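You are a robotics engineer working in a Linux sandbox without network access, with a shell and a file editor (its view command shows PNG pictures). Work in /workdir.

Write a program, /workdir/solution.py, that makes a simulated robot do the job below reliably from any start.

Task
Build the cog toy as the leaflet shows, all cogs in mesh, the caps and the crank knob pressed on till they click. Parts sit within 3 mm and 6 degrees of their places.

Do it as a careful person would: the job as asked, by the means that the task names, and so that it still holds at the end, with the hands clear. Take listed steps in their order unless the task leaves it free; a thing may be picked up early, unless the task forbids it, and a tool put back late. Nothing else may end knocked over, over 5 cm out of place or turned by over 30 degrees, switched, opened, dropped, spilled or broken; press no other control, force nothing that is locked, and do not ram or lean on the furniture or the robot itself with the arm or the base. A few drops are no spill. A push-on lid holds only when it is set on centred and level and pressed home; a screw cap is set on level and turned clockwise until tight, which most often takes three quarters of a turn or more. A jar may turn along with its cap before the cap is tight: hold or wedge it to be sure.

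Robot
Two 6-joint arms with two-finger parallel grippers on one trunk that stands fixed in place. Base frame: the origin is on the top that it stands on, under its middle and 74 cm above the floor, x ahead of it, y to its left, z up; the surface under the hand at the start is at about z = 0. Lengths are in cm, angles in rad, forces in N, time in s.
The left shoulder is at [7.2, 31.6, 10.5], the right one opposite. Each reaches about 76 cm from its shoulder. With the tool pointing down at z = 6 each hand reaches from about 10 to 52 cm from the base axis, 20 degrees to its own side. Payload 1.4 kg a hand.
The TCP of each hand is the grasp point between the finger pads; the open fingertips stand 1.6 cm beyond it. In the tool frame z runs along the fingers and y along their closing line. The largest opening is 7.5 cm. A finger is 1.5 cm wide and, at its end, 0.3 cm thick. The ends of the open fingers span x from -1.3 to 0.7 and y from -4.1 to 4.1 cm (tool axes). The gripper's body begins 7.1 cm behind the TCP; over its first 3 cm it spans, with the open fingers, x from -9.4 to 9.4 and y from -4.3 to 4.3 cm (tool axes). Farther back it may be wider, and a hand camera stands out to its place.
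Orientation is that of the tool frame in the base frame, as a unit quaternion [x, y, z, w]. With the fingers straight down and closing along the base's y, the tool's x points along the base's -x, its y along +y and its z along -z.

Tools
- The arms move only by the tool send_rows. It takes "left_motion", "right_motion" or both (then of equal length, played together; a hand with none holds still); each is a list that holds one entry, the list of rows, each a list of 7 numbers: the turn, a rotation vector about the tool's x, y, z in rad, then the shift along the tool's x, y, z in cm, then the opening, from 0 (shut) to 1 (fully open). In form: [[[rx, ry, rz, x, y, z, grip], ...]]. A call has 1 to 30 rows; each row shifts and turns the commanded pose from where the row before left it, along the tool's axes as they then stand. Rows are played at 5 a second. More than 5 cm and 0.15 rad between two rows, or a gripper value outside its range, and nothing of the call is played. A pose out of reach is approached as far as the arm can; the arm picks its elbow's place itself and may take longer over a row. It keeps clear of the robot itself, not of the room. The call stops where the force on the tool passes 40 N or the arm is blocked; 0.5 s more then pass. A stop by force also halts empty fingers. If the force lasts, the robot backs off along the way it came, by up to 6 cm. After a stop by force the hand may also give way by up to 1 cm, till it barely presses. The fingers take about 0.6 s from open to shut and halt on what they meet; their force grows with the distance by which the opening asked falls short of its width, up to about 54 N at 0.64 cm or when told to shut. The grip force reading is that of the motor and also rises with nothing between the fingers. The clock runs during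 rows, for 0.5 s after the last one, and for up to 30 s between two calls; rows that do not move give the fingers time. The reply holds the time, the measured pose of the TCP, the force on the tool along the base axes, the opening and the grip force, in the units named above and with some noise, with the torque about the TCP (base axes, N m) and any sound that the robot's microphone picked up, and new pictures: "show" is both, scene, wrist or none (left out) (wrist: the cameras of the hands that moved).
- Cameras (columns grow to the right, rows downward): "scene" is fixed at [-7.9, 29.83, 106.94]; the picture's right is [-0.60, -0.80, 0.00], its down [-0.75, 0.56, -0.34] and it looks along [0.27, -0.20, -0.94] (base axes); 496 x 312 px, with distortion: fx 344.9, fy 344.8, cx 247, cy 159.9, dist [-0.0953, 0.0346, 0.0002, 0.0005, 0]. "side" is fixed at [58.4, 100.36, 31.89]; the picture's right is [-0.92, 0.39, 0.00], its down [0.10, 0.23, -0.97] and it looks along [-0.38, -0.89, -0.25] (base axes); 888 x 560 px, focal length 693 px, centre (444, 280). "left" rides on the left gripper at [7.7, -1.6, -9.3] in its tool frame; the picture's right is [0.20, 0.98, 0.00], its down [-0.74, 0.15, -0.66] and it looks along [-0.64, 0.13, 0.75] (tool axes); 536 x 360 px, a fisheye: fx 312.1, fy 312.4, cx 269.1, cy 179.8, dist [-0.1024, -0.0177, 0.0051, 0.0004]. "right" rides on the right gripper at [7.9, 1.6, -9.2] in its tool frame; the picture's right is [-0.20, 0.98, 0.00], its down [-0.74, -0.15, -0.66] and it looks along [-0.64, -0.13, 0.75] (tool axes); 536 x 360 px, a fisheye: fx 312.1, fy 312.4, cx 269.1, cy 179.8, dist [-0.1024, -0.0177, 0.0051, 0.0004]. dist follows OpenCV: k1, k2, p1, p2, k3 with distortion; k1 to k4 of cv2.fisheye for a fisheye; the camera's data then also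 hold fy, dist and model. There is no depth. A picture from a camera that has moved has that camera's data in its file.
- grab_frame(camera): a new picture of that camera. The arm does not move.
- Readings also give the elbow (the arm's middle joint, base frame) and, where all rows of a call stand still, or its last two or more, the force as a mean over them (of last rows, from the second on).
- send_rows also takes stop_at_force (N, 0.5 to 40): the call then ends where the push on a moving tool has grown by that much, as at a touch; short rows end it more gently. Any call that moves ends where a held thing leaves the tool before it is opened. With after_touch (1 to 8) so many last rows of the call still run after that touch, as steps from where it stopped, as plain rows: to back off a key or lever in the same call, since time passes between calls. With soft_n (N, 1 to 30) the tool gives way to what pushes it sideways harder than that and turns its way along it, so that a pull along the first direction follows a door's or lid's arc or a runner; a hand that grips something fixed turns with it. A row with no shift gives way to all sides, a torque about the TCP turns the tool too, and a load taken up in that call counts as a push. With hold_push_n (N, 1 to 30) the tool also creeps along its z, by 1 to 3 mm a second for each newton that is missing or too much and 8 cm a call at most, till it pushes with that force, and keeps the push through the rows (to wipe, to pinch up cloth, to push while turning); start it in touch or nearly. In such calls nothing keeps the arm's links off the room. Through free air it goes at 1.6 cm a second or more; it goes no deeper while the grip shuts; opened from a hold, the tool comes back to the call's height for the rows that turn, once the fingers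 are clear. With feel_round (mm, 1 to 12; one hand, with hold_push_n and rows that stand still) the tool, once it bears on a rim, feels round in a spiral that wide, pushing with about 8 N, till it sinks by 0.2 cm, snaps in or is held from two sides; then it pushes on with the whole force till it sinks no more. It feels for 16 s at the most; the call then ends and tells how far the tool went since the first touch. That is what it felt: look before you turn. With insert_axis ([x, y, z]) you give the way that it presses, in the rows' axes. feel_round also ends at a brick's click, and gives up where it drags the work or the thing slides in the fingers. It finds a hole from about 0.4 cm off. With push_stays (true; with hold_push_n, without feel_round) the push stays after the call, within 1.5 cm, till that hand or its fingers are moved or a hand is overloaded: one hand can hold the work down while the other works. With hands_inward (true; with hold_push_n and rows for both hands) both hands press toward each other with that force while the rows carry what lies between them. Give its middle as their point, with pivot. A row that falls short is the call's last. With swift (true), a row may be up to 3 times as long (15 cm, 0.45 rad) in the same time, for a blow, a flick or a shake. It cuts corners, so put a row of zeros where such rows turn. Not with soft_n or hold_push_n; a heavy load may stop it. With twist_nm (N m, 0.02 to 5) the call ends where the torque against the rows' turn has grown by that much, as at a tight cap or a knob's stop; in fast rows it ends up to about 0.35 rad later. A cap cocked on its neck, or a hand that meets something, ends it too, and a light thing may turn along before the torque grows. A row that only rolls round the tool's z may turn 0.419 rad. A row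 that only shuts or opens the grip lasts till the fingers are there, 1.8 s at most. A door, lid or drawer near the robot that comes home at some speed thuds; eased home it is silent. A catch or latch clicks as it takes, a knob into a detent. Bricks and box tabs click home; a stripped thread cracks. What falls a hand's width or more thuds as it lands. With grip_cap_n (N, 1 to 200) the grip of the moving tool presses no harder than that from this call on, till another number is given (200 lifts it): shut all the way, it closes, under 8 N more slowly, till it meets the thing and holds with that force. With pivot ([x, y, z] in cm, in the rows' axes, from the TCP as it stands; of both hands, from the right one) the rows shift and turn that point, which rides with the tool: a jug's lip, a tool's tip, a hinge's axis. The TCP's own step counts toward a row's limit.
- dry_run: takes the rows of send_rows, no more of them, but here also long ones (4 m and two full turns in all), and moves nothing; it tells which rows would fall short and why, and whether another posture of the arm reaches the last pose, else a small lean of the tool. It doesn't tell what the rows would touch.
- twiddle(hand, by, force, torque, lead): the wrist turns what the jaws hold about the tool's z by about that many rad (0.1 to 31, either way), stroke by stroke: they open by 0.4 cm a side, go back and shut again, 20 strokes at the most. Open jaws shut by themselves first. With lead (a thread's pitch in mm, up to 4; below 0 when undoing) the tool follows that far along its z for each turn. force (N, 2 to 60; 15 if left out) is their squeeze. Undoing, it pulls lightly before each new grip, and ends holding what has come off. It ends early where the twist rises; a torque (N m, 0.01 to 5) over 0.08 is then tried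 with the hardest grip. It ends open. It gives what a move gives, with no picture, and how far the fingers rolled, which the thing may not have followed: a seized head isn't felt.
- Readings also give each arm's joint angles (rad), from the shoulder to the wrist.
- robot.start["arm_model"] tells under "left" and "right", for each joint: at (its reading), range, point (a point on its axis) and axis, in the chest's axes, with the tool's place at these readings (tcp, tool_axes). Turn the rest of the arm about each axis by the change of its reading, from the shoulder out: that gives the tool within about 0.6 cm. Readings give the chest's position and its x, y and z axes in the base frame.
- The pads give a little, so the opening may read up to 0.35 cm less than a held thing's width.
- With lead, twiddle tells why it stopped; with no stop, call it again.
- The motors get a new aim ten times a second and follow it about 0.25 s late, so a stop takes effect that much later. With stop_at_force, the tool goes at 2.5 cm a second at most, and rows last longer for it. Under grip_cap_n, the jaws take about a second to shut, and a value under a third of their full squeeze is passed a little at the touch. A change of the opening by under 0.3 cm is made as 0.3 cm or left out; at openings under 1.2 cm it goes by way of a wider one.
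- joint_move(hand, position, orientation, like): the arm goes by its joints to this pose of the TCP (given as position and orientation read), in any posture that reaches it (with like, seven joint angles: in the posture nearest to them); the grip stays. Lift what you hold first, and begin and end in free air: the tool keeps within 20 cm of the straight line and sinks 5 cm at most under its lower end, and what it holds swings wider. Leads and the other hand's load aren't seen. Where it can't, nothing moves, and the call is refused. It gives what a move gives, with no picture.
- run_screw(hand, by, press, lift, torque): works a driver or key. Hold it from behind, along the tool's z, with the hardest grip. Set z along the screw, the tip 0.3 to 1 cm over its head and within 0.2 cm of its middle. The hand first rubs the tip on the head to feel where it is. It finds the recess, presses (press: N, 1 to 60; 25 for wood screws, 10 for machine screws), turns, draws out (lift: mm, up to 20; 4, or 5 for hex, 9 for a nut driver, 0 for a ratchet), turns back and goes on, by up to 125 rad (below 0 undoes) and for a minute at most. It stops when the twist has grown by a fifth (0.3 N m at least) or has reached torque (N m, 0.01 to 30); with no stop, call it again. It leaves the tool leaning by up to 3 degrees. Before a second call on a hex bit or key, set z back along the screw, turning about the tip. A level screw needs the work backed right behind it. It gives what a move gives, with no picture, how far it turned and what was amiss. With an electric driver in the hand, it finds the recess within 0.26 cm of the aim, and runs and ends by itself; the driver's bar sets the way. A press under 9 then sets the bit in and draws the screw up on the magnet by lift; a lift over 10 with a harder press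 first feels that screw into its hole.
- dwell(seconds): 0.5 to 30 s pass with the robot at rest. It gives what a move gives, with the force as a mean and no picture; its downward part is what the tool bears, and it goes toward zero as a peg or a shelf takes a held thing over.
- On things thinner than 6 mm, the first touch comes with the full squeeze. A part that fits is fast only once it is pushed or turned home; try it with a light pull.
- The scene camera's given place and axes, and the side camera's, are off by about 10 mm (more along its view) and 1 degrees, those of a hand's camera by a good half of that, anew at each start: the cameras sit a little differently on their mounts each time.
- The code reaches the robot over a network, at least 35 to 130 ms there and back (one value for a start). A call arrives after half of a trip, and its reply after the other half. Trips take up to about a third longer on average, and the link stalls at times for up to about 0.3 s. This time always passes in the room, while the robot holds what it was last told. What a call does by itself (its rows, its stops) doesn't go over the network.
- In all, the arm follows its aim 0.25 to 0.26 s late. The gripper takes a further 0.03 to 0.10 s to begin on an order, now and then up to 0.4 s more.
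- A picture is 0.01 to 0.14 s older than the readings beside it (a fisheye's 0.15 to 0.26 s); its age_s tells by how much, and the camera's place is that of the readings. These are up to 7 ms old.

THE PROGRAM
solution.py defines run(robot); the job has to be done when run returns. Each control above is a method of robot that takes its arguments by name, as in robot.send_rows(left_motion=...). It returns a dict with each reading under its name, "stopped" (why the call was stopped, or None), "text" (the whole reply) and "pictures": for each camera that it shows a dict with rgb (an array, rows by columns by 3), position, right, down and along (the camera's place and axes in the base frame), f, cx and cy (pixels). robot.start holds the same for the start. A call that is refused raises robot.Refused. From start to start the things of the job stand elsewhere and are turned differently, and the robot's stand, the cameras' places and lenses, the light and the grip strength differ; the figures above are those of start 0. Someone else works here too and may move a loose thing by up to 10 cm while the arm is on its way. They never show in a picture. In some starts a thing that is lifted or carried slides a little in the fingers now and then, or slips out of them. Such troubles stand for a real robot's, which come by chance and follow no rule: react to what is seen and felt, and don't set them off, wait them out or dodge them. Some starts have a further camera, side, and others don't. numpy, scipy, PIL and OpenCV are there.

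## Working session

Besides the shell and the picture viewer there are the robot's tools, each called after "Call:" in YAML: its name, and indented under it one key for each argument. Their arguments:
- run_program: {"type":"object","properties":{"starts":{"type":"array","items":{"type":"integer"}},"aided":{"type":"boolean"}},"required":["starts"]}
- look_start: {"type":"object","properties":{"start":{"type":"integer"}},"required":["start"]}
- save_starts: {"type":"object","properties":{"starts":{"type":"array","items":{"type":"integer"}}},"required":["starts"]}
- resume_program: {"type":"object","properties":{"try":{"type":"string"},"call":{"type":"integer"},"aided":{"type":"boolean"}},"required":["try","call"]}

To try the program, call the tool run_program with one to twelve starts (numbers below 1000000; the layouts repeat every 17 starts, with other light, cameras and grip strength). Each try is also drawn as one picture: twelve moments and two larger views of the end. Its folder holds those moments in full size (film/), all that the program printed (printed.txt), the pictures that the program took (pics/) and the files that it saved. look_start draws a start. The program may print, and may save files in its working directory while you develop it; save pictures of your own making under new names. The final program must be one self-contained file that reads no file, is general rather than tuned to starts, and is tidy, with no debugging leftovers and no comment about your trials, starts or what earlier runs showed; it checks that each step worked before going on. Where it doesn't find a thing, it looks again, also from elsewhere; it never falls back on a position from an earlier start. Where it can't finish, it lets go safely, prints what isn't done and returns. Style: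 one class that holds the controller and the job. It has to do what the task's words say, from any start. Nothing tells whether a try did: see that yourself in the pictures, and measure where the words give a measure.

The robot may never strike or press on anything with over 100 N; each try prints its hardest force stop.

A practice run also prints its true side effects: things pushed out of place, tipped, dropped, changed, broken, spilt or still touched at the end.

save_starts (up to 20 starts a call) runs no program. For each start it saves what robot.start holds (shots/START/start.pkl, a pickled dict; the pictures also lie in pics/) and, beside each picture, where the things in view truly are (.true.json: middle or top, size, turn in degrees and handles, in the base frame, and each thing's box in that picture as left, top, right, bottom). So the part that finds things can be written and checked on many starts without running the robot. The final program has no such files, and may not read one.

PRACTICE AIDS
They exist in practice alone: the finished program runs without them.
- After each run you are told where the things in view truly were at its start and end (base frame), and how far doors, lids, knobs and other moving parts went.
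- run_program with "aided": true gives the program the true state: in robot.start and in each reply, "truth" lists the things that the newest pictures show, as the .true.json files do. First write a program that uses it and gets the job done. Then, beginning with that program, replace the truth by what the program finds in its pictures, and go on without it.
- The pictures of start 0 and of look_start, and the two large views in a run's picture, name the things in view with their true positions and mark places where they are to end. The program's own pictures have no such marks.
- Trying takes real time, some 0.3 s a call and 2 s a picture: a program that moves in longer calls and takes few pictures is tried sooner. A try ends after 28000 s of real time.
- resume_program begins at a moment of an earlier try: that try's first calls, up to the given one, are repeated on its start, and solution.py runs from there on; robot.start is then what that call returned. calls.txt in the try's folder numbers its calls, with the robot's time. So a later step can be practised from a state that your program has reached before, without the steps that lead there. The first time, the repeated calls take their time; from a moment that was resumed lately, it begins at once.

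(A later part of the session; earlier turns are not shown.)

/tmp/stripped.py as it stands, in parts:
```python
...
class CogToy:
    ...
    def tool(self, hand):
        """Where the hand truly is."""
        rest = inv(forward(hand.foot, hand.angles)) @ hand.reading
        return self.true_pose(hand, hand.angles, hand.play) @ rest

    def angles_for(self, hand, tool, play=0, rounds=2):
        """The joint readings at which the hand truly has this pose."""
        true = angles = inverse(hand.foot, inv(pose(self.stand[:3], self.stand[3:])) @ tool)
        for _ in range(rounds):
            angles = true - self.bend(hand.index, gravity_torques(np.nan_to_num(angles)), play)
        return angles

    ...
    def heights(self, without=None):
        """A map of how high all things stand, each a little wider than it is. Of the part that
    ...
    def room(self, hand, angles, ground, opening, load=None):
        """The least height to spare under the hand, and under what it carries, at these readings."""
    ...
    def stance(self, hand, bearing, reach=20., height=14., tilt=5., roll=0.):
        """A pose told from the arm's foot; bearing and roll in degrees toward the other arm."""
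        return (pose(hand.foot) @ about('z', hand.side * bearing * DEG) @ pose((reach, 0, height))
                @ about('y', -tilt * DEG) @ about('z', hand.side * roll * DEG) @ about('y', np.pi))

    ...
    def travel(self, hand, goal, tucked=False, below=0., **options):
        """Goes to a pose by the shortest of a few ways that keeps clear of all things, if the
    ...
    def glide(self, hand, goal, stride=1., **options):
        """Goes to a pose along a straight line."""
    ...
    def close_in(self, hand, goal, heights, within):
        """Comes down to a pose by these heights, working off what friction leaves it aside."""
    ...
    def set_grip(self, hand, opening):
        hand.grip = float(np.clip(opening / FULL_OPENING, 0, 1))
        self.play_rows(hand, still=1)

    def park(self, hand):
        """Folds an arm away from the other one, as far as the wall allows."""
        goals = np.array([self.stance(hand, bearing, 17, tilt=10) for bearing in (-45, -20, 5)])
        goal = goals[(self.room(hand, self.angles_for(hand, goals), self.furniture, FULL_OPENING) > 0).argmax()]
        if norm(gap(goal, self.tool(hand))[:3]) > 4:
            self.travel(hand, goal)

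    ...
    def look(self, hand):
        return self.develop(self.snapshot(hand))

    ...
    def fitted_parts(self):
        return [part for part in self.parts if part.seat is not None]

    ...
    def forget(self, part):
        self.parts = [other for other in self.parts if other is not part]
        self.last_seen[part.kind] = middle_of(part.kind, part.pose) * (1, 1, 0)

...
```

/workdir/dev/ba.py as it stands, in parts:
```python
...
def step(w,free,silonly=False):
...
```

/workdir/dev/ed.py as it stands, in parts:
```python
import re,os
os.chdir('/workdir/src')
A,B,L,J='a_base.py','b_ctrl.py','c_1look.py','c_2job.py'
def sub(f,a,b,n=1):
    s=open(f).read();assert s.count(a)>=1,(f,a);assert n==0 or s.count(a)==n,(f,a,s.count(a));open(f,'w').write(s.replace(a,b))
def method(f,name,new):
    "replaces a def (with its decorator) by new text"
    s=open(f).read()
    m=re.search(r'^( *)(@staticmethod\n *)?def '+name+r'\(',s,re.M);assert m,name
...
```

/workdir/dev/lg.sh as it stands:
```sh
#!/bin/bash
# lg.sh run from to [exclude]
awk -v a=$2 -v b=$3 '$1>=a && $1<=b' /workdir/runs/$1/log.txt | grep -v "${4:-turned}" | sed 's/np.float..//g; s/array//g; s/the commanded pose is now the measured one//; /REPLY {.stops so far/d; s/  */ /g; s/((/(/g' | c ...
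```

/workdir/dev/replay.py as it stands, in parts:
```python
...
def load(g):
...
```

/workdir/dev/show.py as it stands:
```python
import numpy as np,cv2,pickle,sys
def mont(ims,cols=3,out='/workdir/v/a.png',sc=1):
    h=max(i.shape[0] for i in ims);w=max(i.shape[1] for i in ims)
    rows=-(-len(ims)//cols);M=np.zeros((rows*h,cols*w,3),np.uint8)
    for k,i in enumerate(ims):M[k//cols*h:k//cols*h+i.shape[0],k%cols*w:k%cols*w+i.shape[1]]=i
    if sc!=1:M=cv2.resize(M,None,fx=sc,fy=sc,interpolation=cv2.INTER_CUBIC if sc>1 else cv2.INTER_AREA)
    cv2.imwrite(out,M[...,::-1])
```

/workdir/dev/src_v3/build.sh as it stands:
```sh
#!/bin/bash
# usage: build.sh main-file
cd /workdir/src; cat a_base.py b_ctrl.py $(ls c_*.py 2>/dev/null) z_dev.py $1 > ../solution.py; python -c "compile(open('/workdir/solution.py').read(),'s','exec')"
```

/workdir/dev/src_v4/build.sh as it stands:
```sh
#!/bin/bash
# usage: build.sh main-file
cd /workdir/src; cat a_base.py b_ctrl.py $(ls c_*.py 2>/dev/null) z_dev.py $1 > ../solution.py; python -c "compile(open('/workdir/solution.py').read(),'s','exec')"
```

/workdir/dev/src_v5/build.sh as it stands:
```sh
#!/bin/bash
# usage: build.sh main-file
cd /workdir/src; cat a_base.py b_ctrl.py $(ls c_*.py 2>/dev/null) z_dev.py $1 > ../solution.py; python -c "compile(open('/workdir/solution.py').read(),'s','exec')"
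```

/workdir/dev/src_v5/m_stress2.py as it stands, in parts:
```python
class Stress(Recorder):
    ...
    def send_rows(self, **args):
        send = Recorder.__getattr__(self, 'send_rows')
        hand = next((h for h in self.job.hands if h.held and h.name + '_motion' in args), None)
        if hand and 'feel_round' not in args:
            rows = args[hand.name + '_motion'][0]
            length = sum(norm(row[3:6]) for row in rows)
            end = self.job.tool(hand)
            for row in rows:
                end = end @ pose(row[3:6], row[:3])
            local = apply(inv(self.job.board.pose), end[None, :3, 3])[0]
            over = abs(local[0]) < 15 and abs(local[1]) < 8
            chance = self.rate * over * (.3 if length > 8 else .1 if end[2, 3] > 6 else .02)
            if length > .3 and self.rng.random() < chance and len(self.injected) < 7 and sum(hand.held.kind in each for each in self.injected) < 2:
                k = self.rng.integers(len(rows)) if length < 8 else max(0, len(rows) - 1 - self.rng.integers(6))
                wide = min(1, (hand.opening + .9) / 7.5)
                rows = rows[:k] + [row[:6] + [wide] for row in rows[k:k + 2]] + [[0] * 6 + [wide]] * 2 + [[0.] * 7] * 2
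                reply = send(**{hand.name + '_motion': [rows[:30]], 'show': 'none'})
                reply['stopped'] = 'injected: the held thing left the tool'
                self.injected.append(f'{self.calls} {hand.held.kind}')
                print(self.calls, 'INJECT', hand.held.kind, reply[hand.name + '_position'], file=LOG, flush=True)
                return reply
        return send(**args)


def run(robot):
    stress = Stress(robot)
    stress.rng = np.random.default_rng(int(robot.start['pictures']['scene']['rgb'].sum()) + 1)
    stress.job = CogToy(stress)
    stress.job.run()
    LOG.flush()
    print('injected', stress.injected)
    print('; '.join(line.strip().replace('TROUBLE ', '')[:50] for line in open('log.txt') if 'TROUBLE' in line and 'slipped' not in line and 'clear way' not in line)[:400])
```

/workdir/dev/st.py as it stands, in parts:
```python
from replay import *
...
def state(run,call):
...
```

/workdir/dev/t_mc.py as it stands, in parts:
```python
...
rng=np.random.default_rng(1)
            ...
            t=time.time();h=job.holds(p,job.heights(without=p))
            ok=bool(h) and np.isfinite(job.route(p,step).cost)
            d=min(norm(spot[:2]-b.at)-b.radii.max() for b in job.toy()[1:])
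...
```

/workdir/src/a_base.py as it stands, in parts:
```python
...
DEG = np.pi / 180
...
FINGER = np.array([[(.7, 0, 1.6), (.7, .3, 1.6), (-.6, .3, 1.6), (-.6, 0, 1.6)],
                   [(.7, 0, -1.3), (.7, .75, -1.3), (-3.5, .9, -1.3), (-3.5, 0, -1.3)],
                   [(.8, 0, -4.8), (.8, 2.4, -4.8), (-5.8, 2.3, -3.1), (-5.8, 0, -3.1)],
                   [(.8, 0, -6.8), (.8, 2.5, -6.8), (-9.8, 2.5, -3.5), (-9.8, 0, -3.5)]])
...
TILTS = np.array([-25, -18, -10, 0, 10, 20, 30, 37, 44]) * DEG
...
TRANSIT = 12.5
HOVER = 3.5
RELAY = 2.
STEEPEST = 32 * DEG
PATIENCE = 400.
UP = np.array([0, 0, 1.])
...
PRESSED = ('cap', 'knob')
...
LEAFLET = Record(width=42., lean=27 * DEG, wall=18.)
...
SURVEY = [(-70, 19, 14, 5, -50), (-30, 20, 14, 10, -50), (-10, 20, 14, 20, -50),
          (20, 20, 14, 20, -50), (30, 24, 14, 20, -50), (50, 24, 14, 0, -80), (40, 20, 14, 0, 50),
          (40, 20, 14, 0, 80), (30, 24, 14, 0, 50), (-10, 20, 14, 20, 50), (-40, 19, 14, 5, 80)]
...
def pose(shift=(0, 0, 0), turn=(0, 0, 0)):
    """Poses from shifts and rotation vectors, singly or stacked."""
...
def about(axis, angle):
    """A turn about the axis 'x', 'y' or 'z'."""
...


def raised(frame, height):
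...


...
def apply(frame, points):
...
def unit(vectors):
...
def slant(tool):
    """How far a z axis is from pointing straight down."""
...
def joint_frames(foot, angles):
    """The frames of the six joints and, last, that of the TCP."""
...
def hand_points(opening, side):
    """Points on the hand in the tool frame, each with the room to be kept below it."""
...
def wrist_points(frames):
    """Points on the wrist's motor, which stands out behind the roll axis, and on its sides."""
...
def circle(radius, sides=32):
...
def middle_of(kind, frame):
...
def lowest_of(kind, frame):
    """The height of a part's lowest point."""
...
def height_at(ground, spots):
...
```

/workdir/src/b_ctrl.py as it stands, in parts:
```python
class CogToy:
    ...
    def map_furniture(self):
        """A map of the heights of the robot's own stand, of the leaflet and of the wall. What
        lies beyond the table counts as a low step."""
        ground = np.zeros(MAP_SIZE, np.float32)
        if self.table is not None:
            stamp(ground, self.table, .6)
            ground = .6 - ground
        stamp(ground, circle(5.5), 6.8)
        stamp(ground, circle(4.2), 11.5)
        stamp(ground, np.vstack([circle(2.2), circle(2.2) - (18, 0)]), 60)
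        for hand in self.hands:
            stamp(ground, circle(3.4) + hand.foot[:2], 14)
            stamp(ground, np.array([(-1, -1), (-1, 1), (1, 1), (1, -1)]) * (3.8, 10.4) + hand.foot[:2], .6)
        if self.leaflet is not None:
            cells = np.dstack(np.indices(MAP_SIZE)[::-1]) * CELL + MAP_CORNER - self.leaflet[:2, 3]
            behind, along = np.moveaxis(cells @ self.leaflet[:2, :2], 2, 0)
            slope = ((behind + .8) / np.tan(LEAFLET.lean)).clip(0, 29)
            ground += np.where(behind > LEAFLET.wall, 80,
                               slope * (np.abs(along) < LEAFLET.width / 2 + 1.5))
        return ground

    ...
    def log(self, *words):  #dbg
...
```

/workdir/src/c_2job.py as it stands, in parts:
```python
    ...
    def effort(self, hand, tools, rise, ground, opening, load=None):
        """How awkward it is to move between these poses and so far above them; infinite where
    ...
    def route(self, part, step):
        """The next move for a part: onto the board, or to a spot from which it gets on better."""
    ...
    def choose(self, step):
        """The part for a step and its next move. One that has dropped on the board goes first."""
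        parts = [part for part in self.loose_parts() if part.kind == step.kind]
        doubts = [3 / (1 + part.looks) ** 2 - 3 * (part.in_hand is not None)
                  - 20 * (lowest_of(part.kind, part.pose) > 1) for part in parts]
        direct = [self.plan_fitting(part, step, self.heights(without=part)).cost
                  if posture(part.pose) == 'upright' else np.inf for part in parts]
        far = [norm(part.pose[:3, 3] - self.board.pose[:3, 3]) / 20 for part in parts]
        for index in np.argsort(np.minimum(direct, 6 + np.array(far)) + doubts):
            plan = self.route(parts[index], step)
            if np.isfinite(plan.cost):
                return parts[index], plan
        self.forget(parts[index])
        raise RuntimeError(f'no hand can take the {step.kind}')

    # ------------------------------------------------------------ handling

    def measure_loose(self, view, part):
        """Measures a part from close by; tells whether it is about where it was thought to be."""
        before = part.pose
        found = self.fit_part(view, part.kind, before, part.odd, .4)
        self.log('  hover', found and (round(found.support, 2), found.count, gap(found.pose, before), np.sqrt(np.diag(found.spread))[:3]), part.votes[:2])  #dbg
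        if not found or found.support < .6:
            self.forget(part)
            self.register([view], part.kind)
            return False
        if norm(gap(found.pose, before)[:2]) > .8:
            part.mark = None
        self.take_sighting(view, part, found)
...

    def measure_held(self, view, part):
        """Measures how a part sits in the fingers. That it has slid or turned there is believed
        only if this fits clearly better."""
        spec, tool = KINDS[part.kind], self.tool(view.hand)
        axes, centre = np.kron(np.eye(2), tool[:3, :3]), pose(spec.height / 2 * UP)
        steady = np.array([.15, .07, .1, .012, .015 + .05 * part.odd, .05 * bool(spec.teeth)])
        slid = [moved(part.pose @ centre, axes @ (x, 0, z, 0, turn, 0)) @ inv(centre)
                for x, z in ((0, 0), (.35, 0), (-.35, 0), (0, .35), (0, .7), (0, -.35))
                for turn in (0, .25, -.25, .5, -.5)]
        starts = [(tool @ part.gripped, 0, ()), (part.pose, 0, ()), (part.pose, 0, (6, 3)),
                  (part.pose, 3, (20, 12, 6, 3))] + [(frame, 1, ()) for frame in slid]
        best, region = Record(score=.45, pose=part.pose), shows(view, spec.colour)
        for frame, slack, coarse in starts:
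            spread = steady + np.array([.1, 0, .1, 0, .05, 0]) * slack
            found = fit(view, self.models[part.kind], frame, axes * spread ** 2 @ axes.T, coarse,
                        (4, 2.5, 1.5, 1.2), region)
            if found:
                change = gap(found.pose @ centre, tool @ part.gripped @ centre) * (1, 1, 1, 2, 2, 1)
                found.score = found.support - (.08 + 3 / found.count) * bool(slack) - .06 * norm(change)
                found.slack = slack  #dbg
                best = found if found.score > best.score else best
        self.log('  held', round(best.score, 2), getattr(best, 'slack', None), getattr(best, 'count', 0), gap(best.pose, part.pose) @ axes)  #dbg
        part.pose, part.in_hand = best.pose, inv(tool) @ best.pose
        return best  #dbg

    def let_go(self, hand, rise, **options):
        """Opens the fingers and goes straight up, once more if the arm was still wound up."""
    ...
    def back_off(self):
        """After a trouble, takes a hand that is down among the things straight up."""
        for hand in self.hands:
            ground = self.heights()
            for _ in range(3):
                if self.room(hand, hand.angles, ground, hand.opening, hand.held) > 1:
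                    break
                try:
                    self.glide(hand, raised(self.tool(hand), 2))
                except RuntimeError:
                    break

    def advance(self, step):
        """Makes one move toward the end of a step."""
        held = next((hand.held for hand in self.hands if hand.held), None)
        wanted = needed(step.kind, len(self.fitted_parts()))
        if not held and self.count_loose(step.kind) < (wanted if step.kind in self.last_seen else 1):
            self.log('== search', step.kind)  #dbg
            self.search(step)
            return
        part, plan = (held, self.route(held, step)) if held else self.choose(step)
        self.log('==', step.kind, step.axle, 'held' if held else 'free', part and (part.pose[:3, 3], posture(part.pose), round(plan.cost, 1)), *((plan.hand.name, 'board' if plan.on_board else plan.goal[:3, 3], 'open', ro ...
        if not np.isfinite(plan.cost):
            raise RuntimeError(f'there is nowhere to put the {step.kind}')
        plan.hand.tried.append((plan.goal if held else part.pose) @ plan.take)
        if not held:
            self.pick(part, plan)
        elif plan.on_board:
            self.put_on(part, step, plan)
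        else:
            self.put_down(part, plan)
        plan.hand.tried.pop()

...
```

View /workdir/v/a.png

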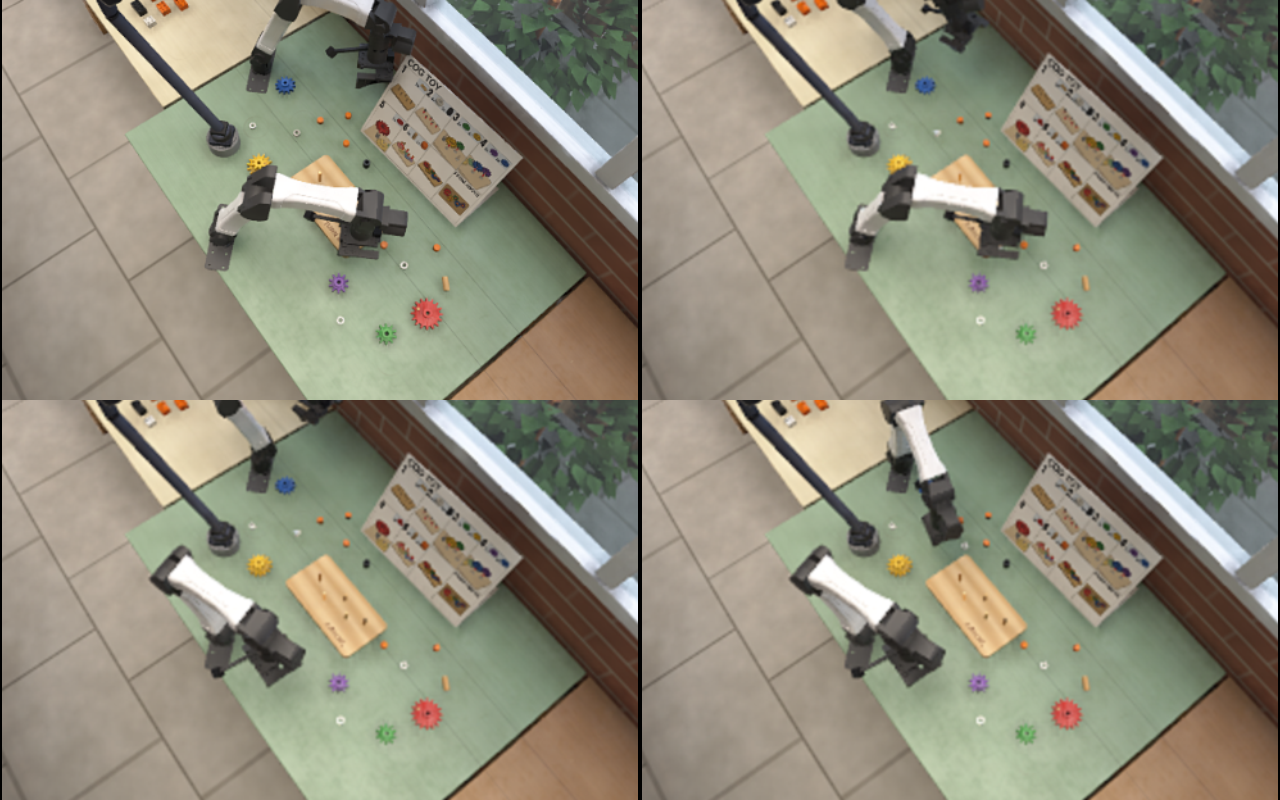

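```bash
cd /workdir/dev; cat > t_w.py <<'E'
from st import *
job=state('028_start1009',44);h=job.hands[0]
n=np.array([.723,.69]);off=60.3
print('foot',off-h.foot[:2]@n)
def clear(a):
    fr=joint_frames(h.foot,a)
    P=np.concatenate([apply(fr[-1],hand_points(7.5,h.side)[:,:3]),wrist_points(fr)],-2)
    return (off-P[...,:2]@n).min(-1),norm(P[...,:2]-h.foot[:2],axis=-1).max(-1)
for s in SURVEY+[(-45,17,14,10,0),(-20,17,14,10,0),(5,17,14,10,0)]:
    print(s,np.round(clear(job.angles_for(h,job.stance(h,*s))),1))
import pickle,glob
for k in range(17):
    st=pickle.load(open(f'/workdir/shots/{k}/start.pkl','rb'))
    print(k,st['left_position'],st['right_position'],np.round(st['arm_model']['left']['point'][0],1))
E
python t_w.py
```

```text
foot 35.24754
(-70, 19, 14, 5, -50) [ 9.4 29.4]
(-30, 20, 14, 10, -50) [ 5.3 30.2]
(-10, 20, 14, 20, -50) [ 9.1 29.3]
(20, 20, 14, 20, -50) [15.5 29.3]
(30, 24, 14, 20, -50) [16.8 33.2]
(50, 24, 14, 0, -80) [24.9 34. ]
(40, 20, 14, 0, 50) [25.6 31.9]
(40, 20, 14, 0, 80) [23.2 30. ]
(30, 24, 14, 0, 50) [22.2 35.9]
(-10, 20, 14, 20, 50) [12.6 29.4]
(-40, 19, 14, 5, 80) [ 8.  27.8]
(-45, 17, 14, 10, 0) [ 7.8 27.6]
(-20, 17, 14, 10, 0) [ 8.8 27.8]
(5, 17, 14, 10, 0) [13.  27.8]
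0 [19.4, 52.73, 11.61] [39.67, -29.67, 12.17] [ 6.  30.  -4.1]
1 [39.74, 29.65, 10.68] [39.65, -29.71, 12.2] [ 6.  30.  -4.1]
2 [39.85, 29.68, 11.37] [39.89, -29.71, 12.18] [ 6.  30.  -4.1]
3 [39.21, 29.63, 11.76] [39.64, -29.69, 12.21] [ 6.  30.  -4.1]
4 [39.63, 29.7, 11.67] [39.7, -29.68, 12.21] [ 6.  30.  -4.1]
5 [39.67, 29.66, 11.68] [39.57, -29.66, 12.22] [ 6.  30.  -4.1]
6 [38.7, 22.09, 13.56] [39.69, -29.68, 12.21] [ 6.  30.  -4.1]
7 [39.76, 29.63, 10.94] [39.68, -29.68, 12.22] [ 6.  30.  -4.1]
8 [39.7, 29.68, 11.7] [39.64, -29.7, 12.19] [ 6.  30.  -4.1]
9 [39.64, 29.61, 12.16] [39.69, -29.64, 12.2] [ 6.  30.  -4.1]
10 [39.63, 29.68, 11.67] [39.59, -29.62, 12.22] [ 6.  30.  -4.1]
11 [39.69, 29.71, 11.7] [39.75, -29.66, 12.17] [ 6.  30.  -4.1]
12 [39.82, 29.68, 11.72] [39.85, -29.64, 12.14] [ 6.  30.  -4.1]
13 [39.79, 29.69, 10.48] [39.61, -29.67, 12.23] [ 6.  30.  -4.1]
14 [39.68, 29.72, 11.67] [39.85, -29.68, 12.16] [ 6.  30.  -4.1]
15 [39.77, 29.66, 11.68] [39.66, -29.67, 12.24] [ 6.  30.  -4.1]
16 [39.56, 29.7, 12.08] [39.74, -29.71, 12.25] [ 6.  30.  -4.1]
```

```bash
cd /workdir; python - <<'E'
import sys;sys.path.insert(0,'/workdir/dev')
from ed import *
sub(B,'''            ground += np.where(behind > LEAFLET.wall, 80,
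                               slope * (np.abs(along) < LEAFLET.width / 2 + 1.5))
''','''            ground += slope * (np.abs(along) < LEAFLET.width / 2 + 1.5)
            ground += 10 * (behind - LEAFLET.wall).clip(0)
''')
sub(J,'''                if self.room(hand, hand.angles, ground, hand.opening, hand.held) > 1:
                    break
''','''                room = self.room(hand, hand.angles, ground, hand.opening, hand.held)
                if room > 1 or self.tool(hand)[2, 3] > TRANSIT:
                    break
''')
E
cd dev; cat > t_w.py <<'E'
from st import *
for run in ('028_start1009','026_start40'):
    job=state(run,44 if '1009' in run else 45);h=job.hands[0]
    print([round(float(job.room(h,job.angles_for(h,job.stance(h,*s)),job.furniture,7.5)),1) for s in SURVEY+[(-45,17,14,10,0),(-20,17,14,10,0),(5,17,14,10,0)]])
E
python t_w.py; ./lg.sh 028_start1005 85 100 "turned" 220;  ./lg.sh 026_start36 85 112 "turned|hover|held 0|board 0" 220
```

```text
[11.5, -16.3, 11.3, 11.3, 11.3, 12.4, 12.4, 12.4, 12.4, 11.3, 12.0, 12.3, 12.3, 12.3]
85 travel right [ 18.02 -42.02 14. ] way 1 rows 16 1.47 1.2
88 travel left [10.89 23.61 5.33] way 1 rows 8 1.62 1.2
89 hover (0.64), 81, ([-0.19, 0.01, 0.15, 0. , -0. , 0. ]), ([0.02, 0.01, 0.08])) [ 0. -1.7]
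90 glide [-0.47 -0.11 -2.71] miss [-0.19 0.1 -0.07] [0.22 0.01 0.19] F [-0.5, 1.1, -0.1]
91 glide [ 0.19 -0.1 -0.73] miss [-0.11 0.08 -0.02] [-0.06 0.02 -0.17] F [-1.0, 0.2, -0.4]
92 gripped 1.97
93 REPLY {'left hand out of reach, approached as far as the arm can': "row 3 (row 3: the arm would meet the robot's body; short by 0.4 cm and 0.0 rad)"} opening 1.97
94 glide [0. 0. 3.5] miss [-0.21 0.04 -1.66] [-0.1 0.31 0.12] F [0.4, -0.2, 0.0]
94 TROUBLE left hand out of reach, approached as far as the arm can
94 == short spacer 3 held ([10.08, 23.68, 1.98]), 'upright', (1.6)) left board open 2.0 lean -0.0 tilts 18 18
95 travel left [19.79 -5.54 9.47] way 2 rows 26 0.85 -0.19
97 glide [-0.23 -0.19 -0.96] miss [-0.03 -0.24 0.11] [-0.57 -0.2 -0.16] F [0.2, 1.0, 0.4]
97 held 0.68 0 55 [ 0.08 -0.02 -0.16 -0. -0.02 0. ]
97 board 0.79 349 [ 0.01 -0.09 -0.09 -0. -0. 0. ] [0.01 0.01 0.02]
98 glide [ 0. 0.1 -0.79] miss [ 0.01 -0.05 -0.13] [ 0.38 0.31 -0.16] F [-0.3, 0.2, 0.4]
99 glide [-0.01 0.05 -0.17] miss [ 0.03 -0.15 0.11] [ 0.22 -0.06 -0.34] F [-0.3, 0.1, -0.7]
100 glide [-0.03 0.15 -0.11] miss [ 0.07 0.12 -0.31] [ 0.38 -0.06 0.04] F [-0.4, -1.4, -0.4]
86 travel left [10.83 23.59 5.33] way 1 rows 8 1.62 1.2
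87 hover (0.66), 82, ([-0.18, 0.08, 0.11, 0. , -0. , 0. ]), ([0.02, 0.01, 0.07])) [ 0. -1.7]
88 glide [-0.43 -0.11 -2.54] miss [-0.04 0.07 0.15] [-0.06 0.2 0.07] F [0.1, 0.5, -0.1]
89 glide [ 0.04 -0.07 -0.95] miss [-0.06 -0.03 0.02] [ 0.06 -0.06 -0.06] F [0.4, -0.4, 0.4]
90 gripped 1.96
91 REPLY {'left hand out of reach, approached as far as the arm can': "row 4 (row 4: the arm would meet the robot's body; short by 0.7 cm and 0.0 rad)"} opening 1.96
92 glide [0. 0. 3.5] miss [-0.07 -0.07 -0.75] [ 0.22 0.07 -0.15] F [0.9, 0.3, -0.9]
92 TROUBLE left hand out of reach, approached as far as the arm can
92 == short spacer 3 held ([10.17, 23.58, 2.85]), 'upright', (1.6)) left board open 2.0 lean 0.0 tilts 18 18
93 travel left [19.69 -5.52 9.51] way 2 rows 26 1.62 0.68
95 glide [ 0.09 -0.28 -0.61] miss [-0.03 -0.18 0.17] [-0.35 -0.05 -0. ] F [0.4, 0.8, 0.1]
95 held 0.74 0 58 [ 0.23 0.07 -0.11 0. -0.03 -0. ]
95 board 0.85 355 [ 0.05 -0.09 -0.12 0. -0. 0. ] [0.01 0.01 0.02]
96 glide [-0.16 0.07 -0.89] miss [ 0.11 -0.16 -0.02] [-0.14 0.44 -0.54] F [0.0, -0.6, 0.2]
97 glide [-0.11 0.16 -0.28] miss [ 0.02 -0.03 0.16] [ 0.24 -0.34 -0.23] F [-0.5, 0.1, 1.1]
98 glide [ 0. 0. -1.56] miss [0.09 0.06 0.01] [ 0.1 -0.11 0.06] F [-0.1, -0.5, 1.1]
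99 glide [ 0. 0. -0.71] miss [ 0.01 -0.02 0.01] [-0.09 -0.13 -0.02] F [-0.3, 0.3, 0.6]
101 glide [0. 0. 3.4] miss [-0.11 0.24 -0.51] [ 0.45 0.07 -0.11] F [-0.2, -1.0, -0.2]
101 board 0.84 419 [ 0.02 -0.06 -0.03 0. -0. 0. ] [0.01 0.01 0.02]
101 check (0.7), 63, ([0.03, 0.01, 0.41, 0. , 0. , 0. ]))
102 travel left [18.04 42.02 14. ] way 1 rows 28 1.4 1.2
105 travel right [17.55 -9.67 15.98] way 1 rows 15 8.44 1.2
106 board 0.85 515 [ 0.12 0.06 0. 0. 0. -0. ] [0.02 0.02 0.03]
106 check (0.83), 64, ([ 0.01, -0.04, 0.04, 0. , -0. , 0. ]))
106 == short spacer 4 free ([ 12.84, -28.9 , 0. ]), 'upright', (9.2)) right board open 7.5 lean 0.0 tilts 0 0
107 travel right [ 14.05 -26.94 5.22] way 1 rows 12 1.62 1.2
108 hover (0.72), 80, ([-0.15, 0.13, 0.11, -0. , -0. , -0. ]), ([0.03, 0.04, 0.07])) [ 0. -1.7]
109 REPLY {'right hand out of reach, approached as far as the arm can': "row 2 (row 2: the arm would meet the robot's body; short by 0.8 cm and 0.0 rad)"} opening 7.48
109 glide [-0.26 0.35 -2.72] miss [ 0.2 -0.34 2.05] [-0.2 -0.06 0.56] F [0.2, -0.1, -1.0]
109 TROUBLE right hand out of reach, approached as far as the arm can
109 == short spacer 4 free ([ 12.71, -28.77, 0.1 ]), 'upright', (10.7)) right board open 7.5 lean -0.0 tilts 10 10
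110 dry 4 right hand would fall short: row 4 (row 4: the arm would meet the robot's body; short by 0.3 cm and 0.0 rad; no clear posture reaches the last pose from here; it does with the tool turned by [-0.262, 0.052, 0.0
111 dry 7 right hand would fall short: row 7 (row 7: the arm would meet the robot's body; short by 0.4 cm and 0.0 rad; no clear posture reaches the last pose from here; it does with the tool turned by [-0.262, 0.052, 0.0
112 dry 6 right hand would fall short: row 6 (row 6: the arm would meet the robot's body; short by 0.7 cm and 0.0 rad; no clear posture reaches the last pose from here; it does with the tool turned by [-0.262, 0.052, 0.0Traceback (most recent call last):
  File "/workdir/dev/t_w.py", line 3, in <module>
    job=state(run,44 if '1009' in run else 45);h=job.hands[0]
  File "/workdir/dev/st.py", line 7, in state
    vars(job).update(pickle.load(open(f'{folder(run)}/state_{call}.pkl','rb')));job.furniture=job.map_furniture();return job
                                 ~~~~^^^^^^^^^^^^^^^^^^^^^^^^^^^^^^^^^^^^^^^^
FileNotFoundError: [Errno 2] No such file or directory: '/workdir/runs/026_start40/state_45.pkl'
```

```bash
cd /workdir; python - <<'E'
import sys;sys.path.insert(0,'/workdir/dev')
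from ed import *
sub(J,'''            if np.isfinite(plan.cost):
                return parts[index], plan
        self.forget(parts[index])
        raise RuntimeError(f'no hand can take the {step.kind}')
''','''            if np.isfinite(plan.cost):
                break
        return parts[index], plan

    def plan_raking(self, part):
        """How a fingertip can best get on top of a part, and the way from there to open ground."""
        ground, foot = self.heights(without=part), lowest_of(part.kind, part.pose)
        middle, ways = middle_of(part.kind, part.pose), np.c_[circle(RAKE, 24), np.zeros(24)]
        room = cv2.distanceTransform(np.uint8(ground < foot + .5), cv2.DIST_L2, 5)
        way = ways[height_at(room, np.linspace(middle, middle + ways, 6)).sum(0).argmax()]
        yaw, tilt = (each.ravel() for each in np.meshgrid(np.arange(24) * np.pi / 12, TILTS))
        top = middle + (middle[2] - foot) * UP - .3 * unit(way)
        tools = pose(top) @ about('z', yaw) @ about('y', np.pi - tilt) @ pose((0, 0, -FINGER[0, 0, 2]))
        costs = np.array([sum(self.effort(hand, raised(each, .3), HOVER, ground, 0)
                              for each in (tools, pose(way) @ tools)) for hand in self.hands]) + 4 * tilt ** 2
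        which, best = np.unravel_index(costs.argmin(), costs.shape)
        return Record(cost=costs.min(), hand=self.hands[which], take=inv(part.pose) @ tools[best], way=way)
''')
sub(J,'''    def measure_held(self, view, part):
''','''    def rake(self, part):
        """Draws a part that can not be taken out of its corner, with the fingers shut."""
        plan = self.plan_raking(part)
        self.log('== rake', middle_of(part.kind, part.pose), plan.cost, plan.way, slant(part.pose @ plan.take) / DEG)  #dbg
        if not np.isfinite(plan.cost):
            self.forget(part)
            raise RuntimeError(f'no hand can take the {part.kind}')
        hand, tool, middle = plan.hand, part.pose @ plan.take, middle_of(part.kind, part.pose)
        hand.tried.append(tool)
        hand.grip = .3
        self.park(self.hands[1 - hand.index])
        self.travel(hand, raised(tool, HOVER), below=HOVER, still=3, show='wrist')
        if self.measure_loose(self.look(hand), part):
            tool = pose(middle_of(part.kind, part.pose) - middle) @ tool
            self.forget(part)
            self.set_grip(hand, 0)
            self.close_in(hand, tool, (.5,), .2)
            self.glide(hand, raised(tool, -.6), .3)
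            self.glide(hand, pose(plan.way) @ raised(self.tool(hand), 0), .3)
            self.let_go(hand, HOVER)

    def measure_held(self, view, part):
''')
sub(J,'''        if not np.isfinite(plan.cost):
            raise RuntimeError(f'there is nowhere to put the {step.kind}')
''','''        if not np.isfinite(plan.cost):
            if held:
                raise RuntimeError(f'there is nowhere to put the {step.kind}')
            self.rake(part)
            return
''')
sub(A,'RELAY = 2.\n','RAKE = 2.5\nRELAY = 2.\n')
s=open('/workdir/src/m_stress2.py').read()
s=s.replace("chance = self.rate * over * (.3 if length > 8 else .1 if end[2, 3] > 6 else .02)","chance = over * (hand.held.kind in PRESSED) * .7 * (length > 6)")
s=s.replace("len(self.injected) < 7 and sum(hand.held.kind in each for each in self.injected) < 2","self.injected.count(len(self.job.fitted_parts())) < 2")
s=s.replace("k = self.rng.integers(len(rows)) if length < 8 else max(0, len(rows) - 1 - self.rng.integers(6))","k = max(0, len(rows) - 1 - self.rng.integers(3))")
s=s.replace("self.injected.append(f'{self.calls} {hand.held.kind}')","self.injected.append(len(self.job.fitted_parts()))")
s=s.replace("    stress.job.run()\n","    globals()['PATIENCE'] = 900\n    stress.job.run()\n")
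open('/workdir/src/m_stress3.py','w').write(s)
E
cd dev; python - <<'E'
s=open('t_mc.py').read()
s=s.replace("ok=bool(h) and np.isfinite(job.route(p,step).cost)","ok=bool(h) or np.isfinite(job.plan_raking(p).cost)")
open('t_mc.py','w').write(s)
E
python t_mc.py 024_start0 024_start10 024_start13 024_start14 024_start16 022_start3 2>&1 | tail -5
```

```text
('cap', 1.6) ok 0.72 hold 0.48 time 0.1 fails at [-2.6 -2.4 -2.  -1.5 -1.4 -1.  -0.9 -0.7 -0.4 -0.3 -0.3 -0.1  0.   0.7  0.9  0.9  0.9]
('cap', 0) ok 0.67 hold 0.63 time 0.1 fails at [-2.6 -2.2 -2.1 -2.  -1.9 -1.7 -1.7 -1.6 -1.5 -1.1 -1.  -1.  -0.8 -0.8 -0.4 -0.2 -0.  -0.   0.2  1. ]
('knob', 1.6) ok 0.72 hold 0.67 time 0.1 fails at [-3.3 -3.1 -2.5 -2.5 -2.1 -1.8 -1.3 -1.1 -1.  -0.5 -0.1 -0.   0.1  0.6  0.7  1.   1.2]
```

```bash
cd /workdir; sed -i 's/pose(plan.way) @ raised(self.tool(hand), 0)/pose(plan.way) @ self.tool(hand)/' src/c_2job.py; src/build.sh m_stress3.py; echo ok
```

```text
ok
```

Call:
run_program:
  starts: [0,3,8,9,12,13]
  aided: true

```text
start 0: the program ran to its end; ended at 779 s after 484 calls; force stops 0; side effects: none; picture: runs/029_start0/film.png
truly, at the start (base frame, cm): cog board middle [30.8, 21.1, 3.7], turned -82.0 degrees; red cog middle [16.3, -11.4, 1.1], turned 36.0 degrees; tall spacer middle [19.4, 59.5, 1.2], turned 150.0 degrees; yellow cog middle [13.2, 9.7, 1.4], turned 172.0 degrees; short spacer middle [49.7, 50.8, 0.5], turned -96.0 degrees; green cog middle [41.3, -0.9, 1.1], turned 9.0 degrees; short spacer middle [16.8, 18.0, 0.5], turned 142.0 degrees; blue cog middle [28.6, 45.5, 1.1], turned -111.0 degrees; short spacer middle [4.2, 8.7, 0.5], turned 146.0 degrees; purple cog middle [20.7, -23.9, 1.1], turned 122.0 degrees; short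 spacer middle [31.1, -30.2, 0.5], turned 15.0 degrees; axle cap middle [35.7, 58.7, 0.8], turned 93.0 degrees; axle cap middle [47.1, 38.9, 0.8], turned -16.0 degrees; axle cap middle [39.9, 46.3, 0.8], turned 10.0 degrees; axle cap middle [53.4, -18.2, 0.8], turned 172.0 degrees; axle cap middle [28.0, -14.8, 0.8], turned 52.0 degrees
truly, at the end (base frame, cm): cog board middle [30.9, 21.1, 3.7], turned -82.0 degrees; red cog middle [30.4, 29.9, 5.5], turned 40.0 degrees; tall spacer middle [30.5, 30.0, 3.2], turned 85.0 degrees; yellow cog middle [28.7, 24.2, 4.3], turned -156.0 degrees; short spacer middle [31.2, 16.0, 2.5], turned -180.0 degrees; green cog middle [33.8, 20.9, 4.0], turned 158.0 degrees; short spacer middle [28.7, 24.2, 2.5], turned 150.0 degrees; blue cog middle [31.2, 15.9, 4.0], turned 178.0 degrees; short spacer middle [33.8, 20.9, 2.5], turned 139.0 degrees; purple cog middle [34.7, 11.7, 4.0], turned 89.0 degrees; short spacer middle [34.7, 11.6, 2.5], turned 63.0 degrees; axle cap middle [28.7, 24.2, 6.4], turned -20.0 degrees; axle cap middle [33.8, 20.9, 5.9], turned -129.0 degrees; axle cap middle [30.5, 30.0, 7.4], turned -12.0 degrees; axle cap middle [34.8, 11.7, 5.9], turned 143.0 degrees; axle cap middle [31.2, 16.0, 5.9], turned -72.0 degrees
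The cog toy is built.
injected [14, 14, 15]

start 3: the program ran to its end; ended at 2257 s after 1360 calls; force stops 0; side effects: none; picture: runs/029_start3/film.png
truly, at the start (base frame, cm): cog board middle [28.8, 19.7, 3.7], turned -88.0 degrees; red cog middle [18.7, -3.3, 1.1], turned -100.0 degrees; tall spacer middle [19.6, 48.5, 1.2], turned 132.0 degrees; yellow cog middle [44.8, 30.1, 1.4], turned 127.0 degrees; short spacer middle [36.7, 58.8, 0.5], turned 144.0 degrees; green cog middle [12.6, -16.7, 1.1], turned 49.0 degrees; short spacer middle [37.5, 52.6, 0.5], turned 180.0 degrees; blue cog middle [8.0, 44.8, 1.1], turned -14.0 degrees; short spacer middle [39.4, -0.2, 0.5], turned 115.0 degrees; purple cog middle [51.3, -11.3, 1.1], turned -170.0 degrees; short spacer middle [12.8, 18.2, 0.5], turned -161.0 degrees; axle cap middle [44.9, 40.5, 0.8], turned 120.0 degrees; axle cap middle [8.8, 55.1, 0.8], turned -174.0 degrees; axle cap middle [25.8, 52.1, 0.8], turned 178.0 degrees; axle cap middle [29.4, -7.7, 0.8], turned -26.0 degrees; axle cap middle [40.9, 9.8, 0.8], turned 137.0 degrees
truly, at the end (base frame, cm): cog board middle [28.6, 19.8, 3.7], turned -89.0 degrees; red cog middle [29.1, 28.6, 5.5], turned -23.0 degrees; tall spacer middle [29.1, 28.7, 3.2], turned 93.0 degrees; yellow cog middle [26.7, 23.1, 4.3], turned 125.0 degrees; short spacer middle [28.4, 14.7, 2.5], turned -49.0 degrees; green cog middle [31.5, 19.3, 4.0], turned 116.0 degrees; short spacer middle [31.5, 19.3, 2.5], turned 127.0 degrees; blue cog middle [28.4, 14.7, 4.0], turned 166.0 degrees; short spacer middle [31.4, 10.0, 2.5], turned 139.0 degrees; purple cog middle [31.4, 10.1, 4.0], turned 51.0 degrees; axle cap middle [29.1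, 28.7, 7.4], turned 80.0 degrees; axle cap middle [31.3, 32.3, 2.8], turned 74.0 degrees; axle cap middle [31.5, 19.3, 5.9], turned -144.0 degrees; axle cap middle [26.7, 23.1, 6.4], turned -132.0 degrees; axle cap middle [28.4, 14.7, 5.9], turned -54.0 degrees; crank knob middle [46.5, 17.9, 0.9], turned 57.0 degrees
Stopped because no cap is in sight. Not put on: cap at axle 5, knob at axle 1.
injected [10, 10, 11, 12, 12, 13, 13]
359 stopped in row 5 (left hand): the arm was bloc; 545 no hand can take the cap; 736 no hand can take the cap; 788 no hand can take the cap; 803 no hand can take the cap; 809 no hand can take the cap; 833 no hand can take the cap; 854 the fingers missed the cap; 926 no cap is in sight; 980 no cap is in sight; 1034 no cap is in sight; 1088 no cap is in sight; 1142 no cap is in sight; 1196 no cap i

start 8: the program ran to its end; ended at 1666 s after 1040 calls; force stops 0; side effects: none; picture: runs/029_start8/film.png
truly, at the start (base frame, cm): cog board middle [29.3, -8.5, 3.7], turned -91.0 degrees; red cog middle [30.7, -31.0, 1.1], turned -89.0 degrees; tall spacer middle [37.7, 12.4, 1.2], turned -70.0 degrees; yellow cog middle [22.2, 14.6, 1.4], turned -79.0 degrees; short spacer middle [46.0, 9.2, 0.5], turned 131.0 degrees; green cog middle [40.4, -45.2, 1.1], turned 23.0 degrees; short spacer middle [39.2, 20.8, 0.5], turned -136.0 degrees; blue cog middle [26.7, 29.8, 1.1], turned 63.0 degrees; short spacer middle [39.7, -28.3, 0.5], turned -37.0 degrees; purple cog middle [47.6, -28.1, 1.1], turned 119.0 degrees; short spacer middle [20.0, -29.8, 0.5], turned -110.0 degrees; axle cap middle [8.2, 0.5, 0.8], turned -146.0 degrees; axle cap middle [47.6, 19.0, 0.8], turned -53.0 degrees; axle cap middle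 [17.5, 7.1, 0.8], turned -85.0 degrees; axle cap middle [42.1, -38.1, 0.8], turned -83.0 degrees; axle cap middle [43.2, -18.9, 0.8], turned 153.0 degrees
truly, at the end (base frame, cm): cog board middle [29.3, -8.5, 3.7], turned -91.0 degrees; red cog middle [30.3, 0.3, 5.5], turned 14.0 degrees; tall spacer middle [30.3, 0.3, 3.2], turned -8.0 degrees; yellow cog middle [27.6, -5.1, 4.3], turned 6.0 degrees; short spacer middle [31.7, -18.4, 2.5], turned 23.0 degrees; green cog middle [32.1, -9.2, 4.0], turned 88.0 degrees; short spacer middle [28.9, -13.7, 2.5], turned 11.0 degrees; blue cog middle [28.8, -13.7, 4.0], turned 99.0 degrees; short spacer middle [27.7, -5.1, 2.5], turned 22.0 degrees; purple cog middle [31.7, -18.5, 4.0], turned -163.0 degrees; short spacer middle [32.2, -9.2, 2.5], turned -21.0 degrees; axle cap middle [32.2, -9.2, 5.9], turned -101.0 degrees; axle cap middle [27.6, -5.1, 6.4], turned -83.0 degrees; axle cap middle [30.3, 0.3, 7.4], turned 18.0 degrees; axle cap middle [28.9, -13.7, 5.9], turned 144.0 degrees; axle cap middle [34.6, -0.7, 3.0], turned 80.0 degrees
Stopped because no hand can take the cap. Not put on: cap at axle 5, knob at axle 1.
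injected [11, 11, 12]
472 no hand can take the cap; 536 no hand can take the cap; 599 no hand can take the cap; 662 no hand can take the cap; 725 no hand can take the cap; 788 no hand can take the cap; 851 no hand can take the cap; 914 no hand can take the cap; 977 no hand can take the cap

start 9: the program ran to its end; ended at 2430 s after 1392 calls; force stops 0; side effects: none; picture: runs/029_start9/film.png
truly, at the start (base frame, cm): cog board middle [27.5, -3.9, 3.7], turned -87.0 degrees; red cog middle [32.7, -39.2, 1.1], turned 104.0 degrees; tall spacer middle [16.7, 33.6, 1.2], turned -10.0 degrees; yellow cog middle [37.9, 39.1, 1.4], turned 72.0 degrees; short spacer middle [4.5, 13.2, 0.5], turned -36.0 degrees; green cog middle [9.9, -13.4, 1.1], turned -93.0 degrees; short spacer middle [16.6, 23.3, 0.5], turned 51.0 degrees; blue cog middle [52.0, 31.0, 1.1], turned 118.0 degrees; short spacer middle [41.8, 4.5, 0.5], turned 29.0 degrees; purple cog middle [36.4, -24.4, 1.1], turned -158.0 degrees; short spacer middle [21.3, -42.8, 0.5], turned -12.0 degrees; axle cap middle [27.3, 16.6, 0.8], turned 179.0 degrees; axle cap middle [34.9, 14.6, 0.8], turned -74.0 degrees; axle cap middle [42.9, -6.9, 0.8], turned -154.0 degrees; axle cap middle [41.0, -15.9, 0.8], turned 56.0 degrees; axle cap middle [11.7, -21.1, 0.8], turned 131.0 degrees
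truly, at the end (base frame, cm): cog board middle [27.5, -3.9, 3.7], turned -87.0 degrees; red cog middle [27.9, 5.0, 5.5], turned -159.0 degrees; tall spacer middle [27.9, 5.0, 3.2], turned -27.0 degrees; yellow cog middle [25.5, -0.7, 4.3], turned -4.0 degrees; short spacer middle [27.4, -9.1, 2.5], turned -65.0 degrees; green cog middle [30.4, -4.3, 4.0], turned -63.0 degrees; short spacer middle [30.6, -13.7, 2.5], turned 114.0 degrees; blue cog middle [27.4, -9.1, 4.0], turned 49.0 degrees; short spacer middle [30.4, -4.4, 2.5], turned 11.0 degrees; purple cog middle [30.6, -13.7, 4.0], turned -125.0 degrees; short spacer middle [25.6, -0.6, 2.5], turned 109.0 degrees; axle cap middle [30.4, -4.4, 5.9], turned -145.0 degrees; axle cap middle [27.9, 5.0, 7.4], turned -49.0 degrees; axle cap middle [25.6, -0.7, 6.4], turned 131.0 degrees; axle cap middle [27.4, -9.1, 5.9], turned -167.0 degrees; crank knob middle [42.3, -34.4, 0.9], turned 128.0 degrees
Stopped because no cap is in sight. Not put on: cap at axle 5, knob at axle 1.
injected [10, 11, 11, 12, 12, 13, 13]
461 there is no room to put the cap down; 524 the cap does not go on; 898 no cap is in sight; 957 no cap is in sight; 1016 no cap is in sight; 1075 no cap is in sight; 1390 no cap is in sight

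start 12: the program ran to its end; ended at 2357 s after 1323 calls; force stops 0; side effects: none; picture: runs/029_start12/film.png
truly, at the start (base frame, cm): cog board middle [28.7, 16.2, 3.7], turned -90.0 degrees; red cog middle [11.9, 1.2, 1.1], turned -108.0 degrees; tall spacer middle [45.9, 16.0, 1.2], turned 140.0 degrees; yellow cog middle [18.7, 42.7, 1.4], turned 133.0 degrees; short spacer middle [37.1, 50.4, 0.5], turned 38.0 degrees; green cog middle [16.9, -23.2, 1.1], turned -107.0 degrees; short spacer middle [15.9, 10.3, 0.5], turned 64.0 degrees; blue cog middle [39.6, 41.6, 1.1], turned 11.0 degrees; short spacer middle [45.0, 30.8, 0.5], turned 61.0 degrees; purple cog middle [41.5, -22.0, 1.1], turned -97.0 degrees; short spacer middle [41.4, 10.5, 0.5], turned -70.0 degrees; axle cap middle [31.4, 45.5, 0.8], turned -75.0 degrees; axle cap middle [27.0, 61.8, 0.8], turned 2.0 degrees; axle cap middle [47.0, 8.6, 0.8], turned 74.0 degrees; axle cap middle [29.5, -24.2, 0.8], turned 158.0 degrees; axle cap middle [18.1, -11.3, 0.8], turned 87.0 degrees
truly, at the end (base frame, cm): cog board middle [28.8, 16.2, 3.7], turned -90.0 degrees; red cog middle [29.5, 24.9, 5.5], turned -30.0 degrees; tall spacer middle [29.5, 24.9, 3.2], turned 107.0 degrees; yellow cog middle [27.0, 19.5, 4.3], turned 14.0 degrees; short spacer middle [28.5, 11.0, 2.5], turned -38.0 degrees; green cog middle [31.6, 15.5, 4.0], turned -171.0 degrees; blue cog middle [28.5, 11.0, 4.0], turned -46.0 degrees; short spacer middle [27.0, 19.5, 2.5], turned 35.0 degrees; purple cog middle [31.4, 6.2, 4.0], turned -165.0 degrees; short spacer middle [31.6, 15.6, 2.5], turned -62.0 degrees; axle cap middle [28.5, 11.0, 5.9], turned 160.0 degrees; axle cap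 middle [31.6, 15.5, 5.9], turned -146.0 degrees; axle cap middle [31.4, 6.2, 5.9], turned 47.0 degrees; axle cap middle [27.0, 19.4, 6.4], turned -168.0 degrees; axle cap middle [29.5, 25.0, 7.4], turned 79.0 degrees; crank knob middle [36.5, 16.6, 2.9], turned -154.0 degrees
Stopped because the fingers missed the knob. Not put on: knob at axle 1.
injected [10, 10, 11, 11, 14, 15, 15]
379 the fingers missed the cap; 536 no hand can take the cap; 543 no hand can take the cap; 549 no hand can take the cap; 555 no hand can take the cap; 561 no hand can take the cap; 567 no hand can take the cap; 573 no hand can take the cap; 579 no hand can take the cap; 585 no hand can take the cap; 591 no hand can take the cap; 597 no hand can take the cap; 603 no hand can take the cap; 609 no h

start 13: the program ran to its end; ended at 2124 s after 1223 calls; force stops 0; side effects: none; picture: runs/029_start13/film.png
truly, at the start (base frame, cm): cog board middle [29.2, -0.2, 3.7], turned -7.0 degrees; red cog middle [26.0, -28.9, 1.1], turned -120.0 degrees; tall spacer middle [42.6, 22.7, 1.2], turned 13.0 degrees; yellow cog middle [21.9, 18.2, 1.4], turned -81.0 degrees; short spacer middle [44.7, 16.4, 0.5], turned -61.0 degrees; green cog middle [50.5, -37.6, 1.1], turned -39.0 degrees; short spacer middle [25.7, 32.7, 0.5], turned 21.0 degrees; blue cog middle [35.2, 33.3, 1.1], turned 115.0 degrees; short spacer middle [37.4, -27.4, 0.5], turned -146.0 degrees; purple cog middle [16.4, -15.0, 1.1], turned 90.0 degrees; short spacer middle [50.5, -28.2, 0.5], turned 20.0 degrees; axle cap middle [33.4, 18.9, 0.8], turned 91.0 degrees; axle cap middle [45.4, 43.6, 0.8], turned -4.0 degrees; axle cap middle [25.4, 37.1, 0.8], turned -85.0 degrees; axle cap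 middle [36.2, -35.1, 0.8], turned 26.0 degrees; axle cap middle [32.4, -13.1, 0.8], turned 118.0 degrees
truly, at the end (base frame, cm): cog board middle [29.2, -0.2, 3.7], turned -7.0 degrees; red cog middle [20.5, 1.7, 5.5], turned -12.0 degrees; tall spacer middle [20.6, 1.6, 3.2], turned -39.0 degrees; yellow cog middle [25.8, -1.5, 4.3], turned -137.0 degrees; short spacer middle [25.7, -1.5, 2.5], turned -82.0 degrees; green cog middle [30.2, 2.6, 4.0], turned 26.0 degrees; short spacer middle [30.2, 2.6, 2.5], turned 0.0 degrees; blue cog middle [34.3, -1.1, 4.0], turned -22.0 degrees; short spacer middle [34.3, -1.1, 2.5], turned -28.0 degrees; purple cog middle [39.3, 1.3, 4.0], turned 67.0 degrees; short spacer middle [39.4, 1.3, 2.5], turned 98.0 degrees; axle cap middle [20.5, 1.7, 7.4], turned 57.0 degrees; axle cap middle [39.3, 1.3, 5.9], turned 107.0 degrees; axle cap middle [34.3, -1.1, 5.9], turned 125.0 degrees; axle cap middle [30.1, 2.6, 5.9], turned 5.0 degrees; axle cap middle [25.7, -1.5, 6.4], turned 129.0 degrees
Stopped because no hand can take the knob. Not put on: knob at axle 1.
injected [11, 12, 12, 14, 14, 15]
790 no hand can take the knob; 1015 no hand can take the knob; 1069 no hand can take the knob; 1102 no hand can take the knob; 1149 no hand can take the knob
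```

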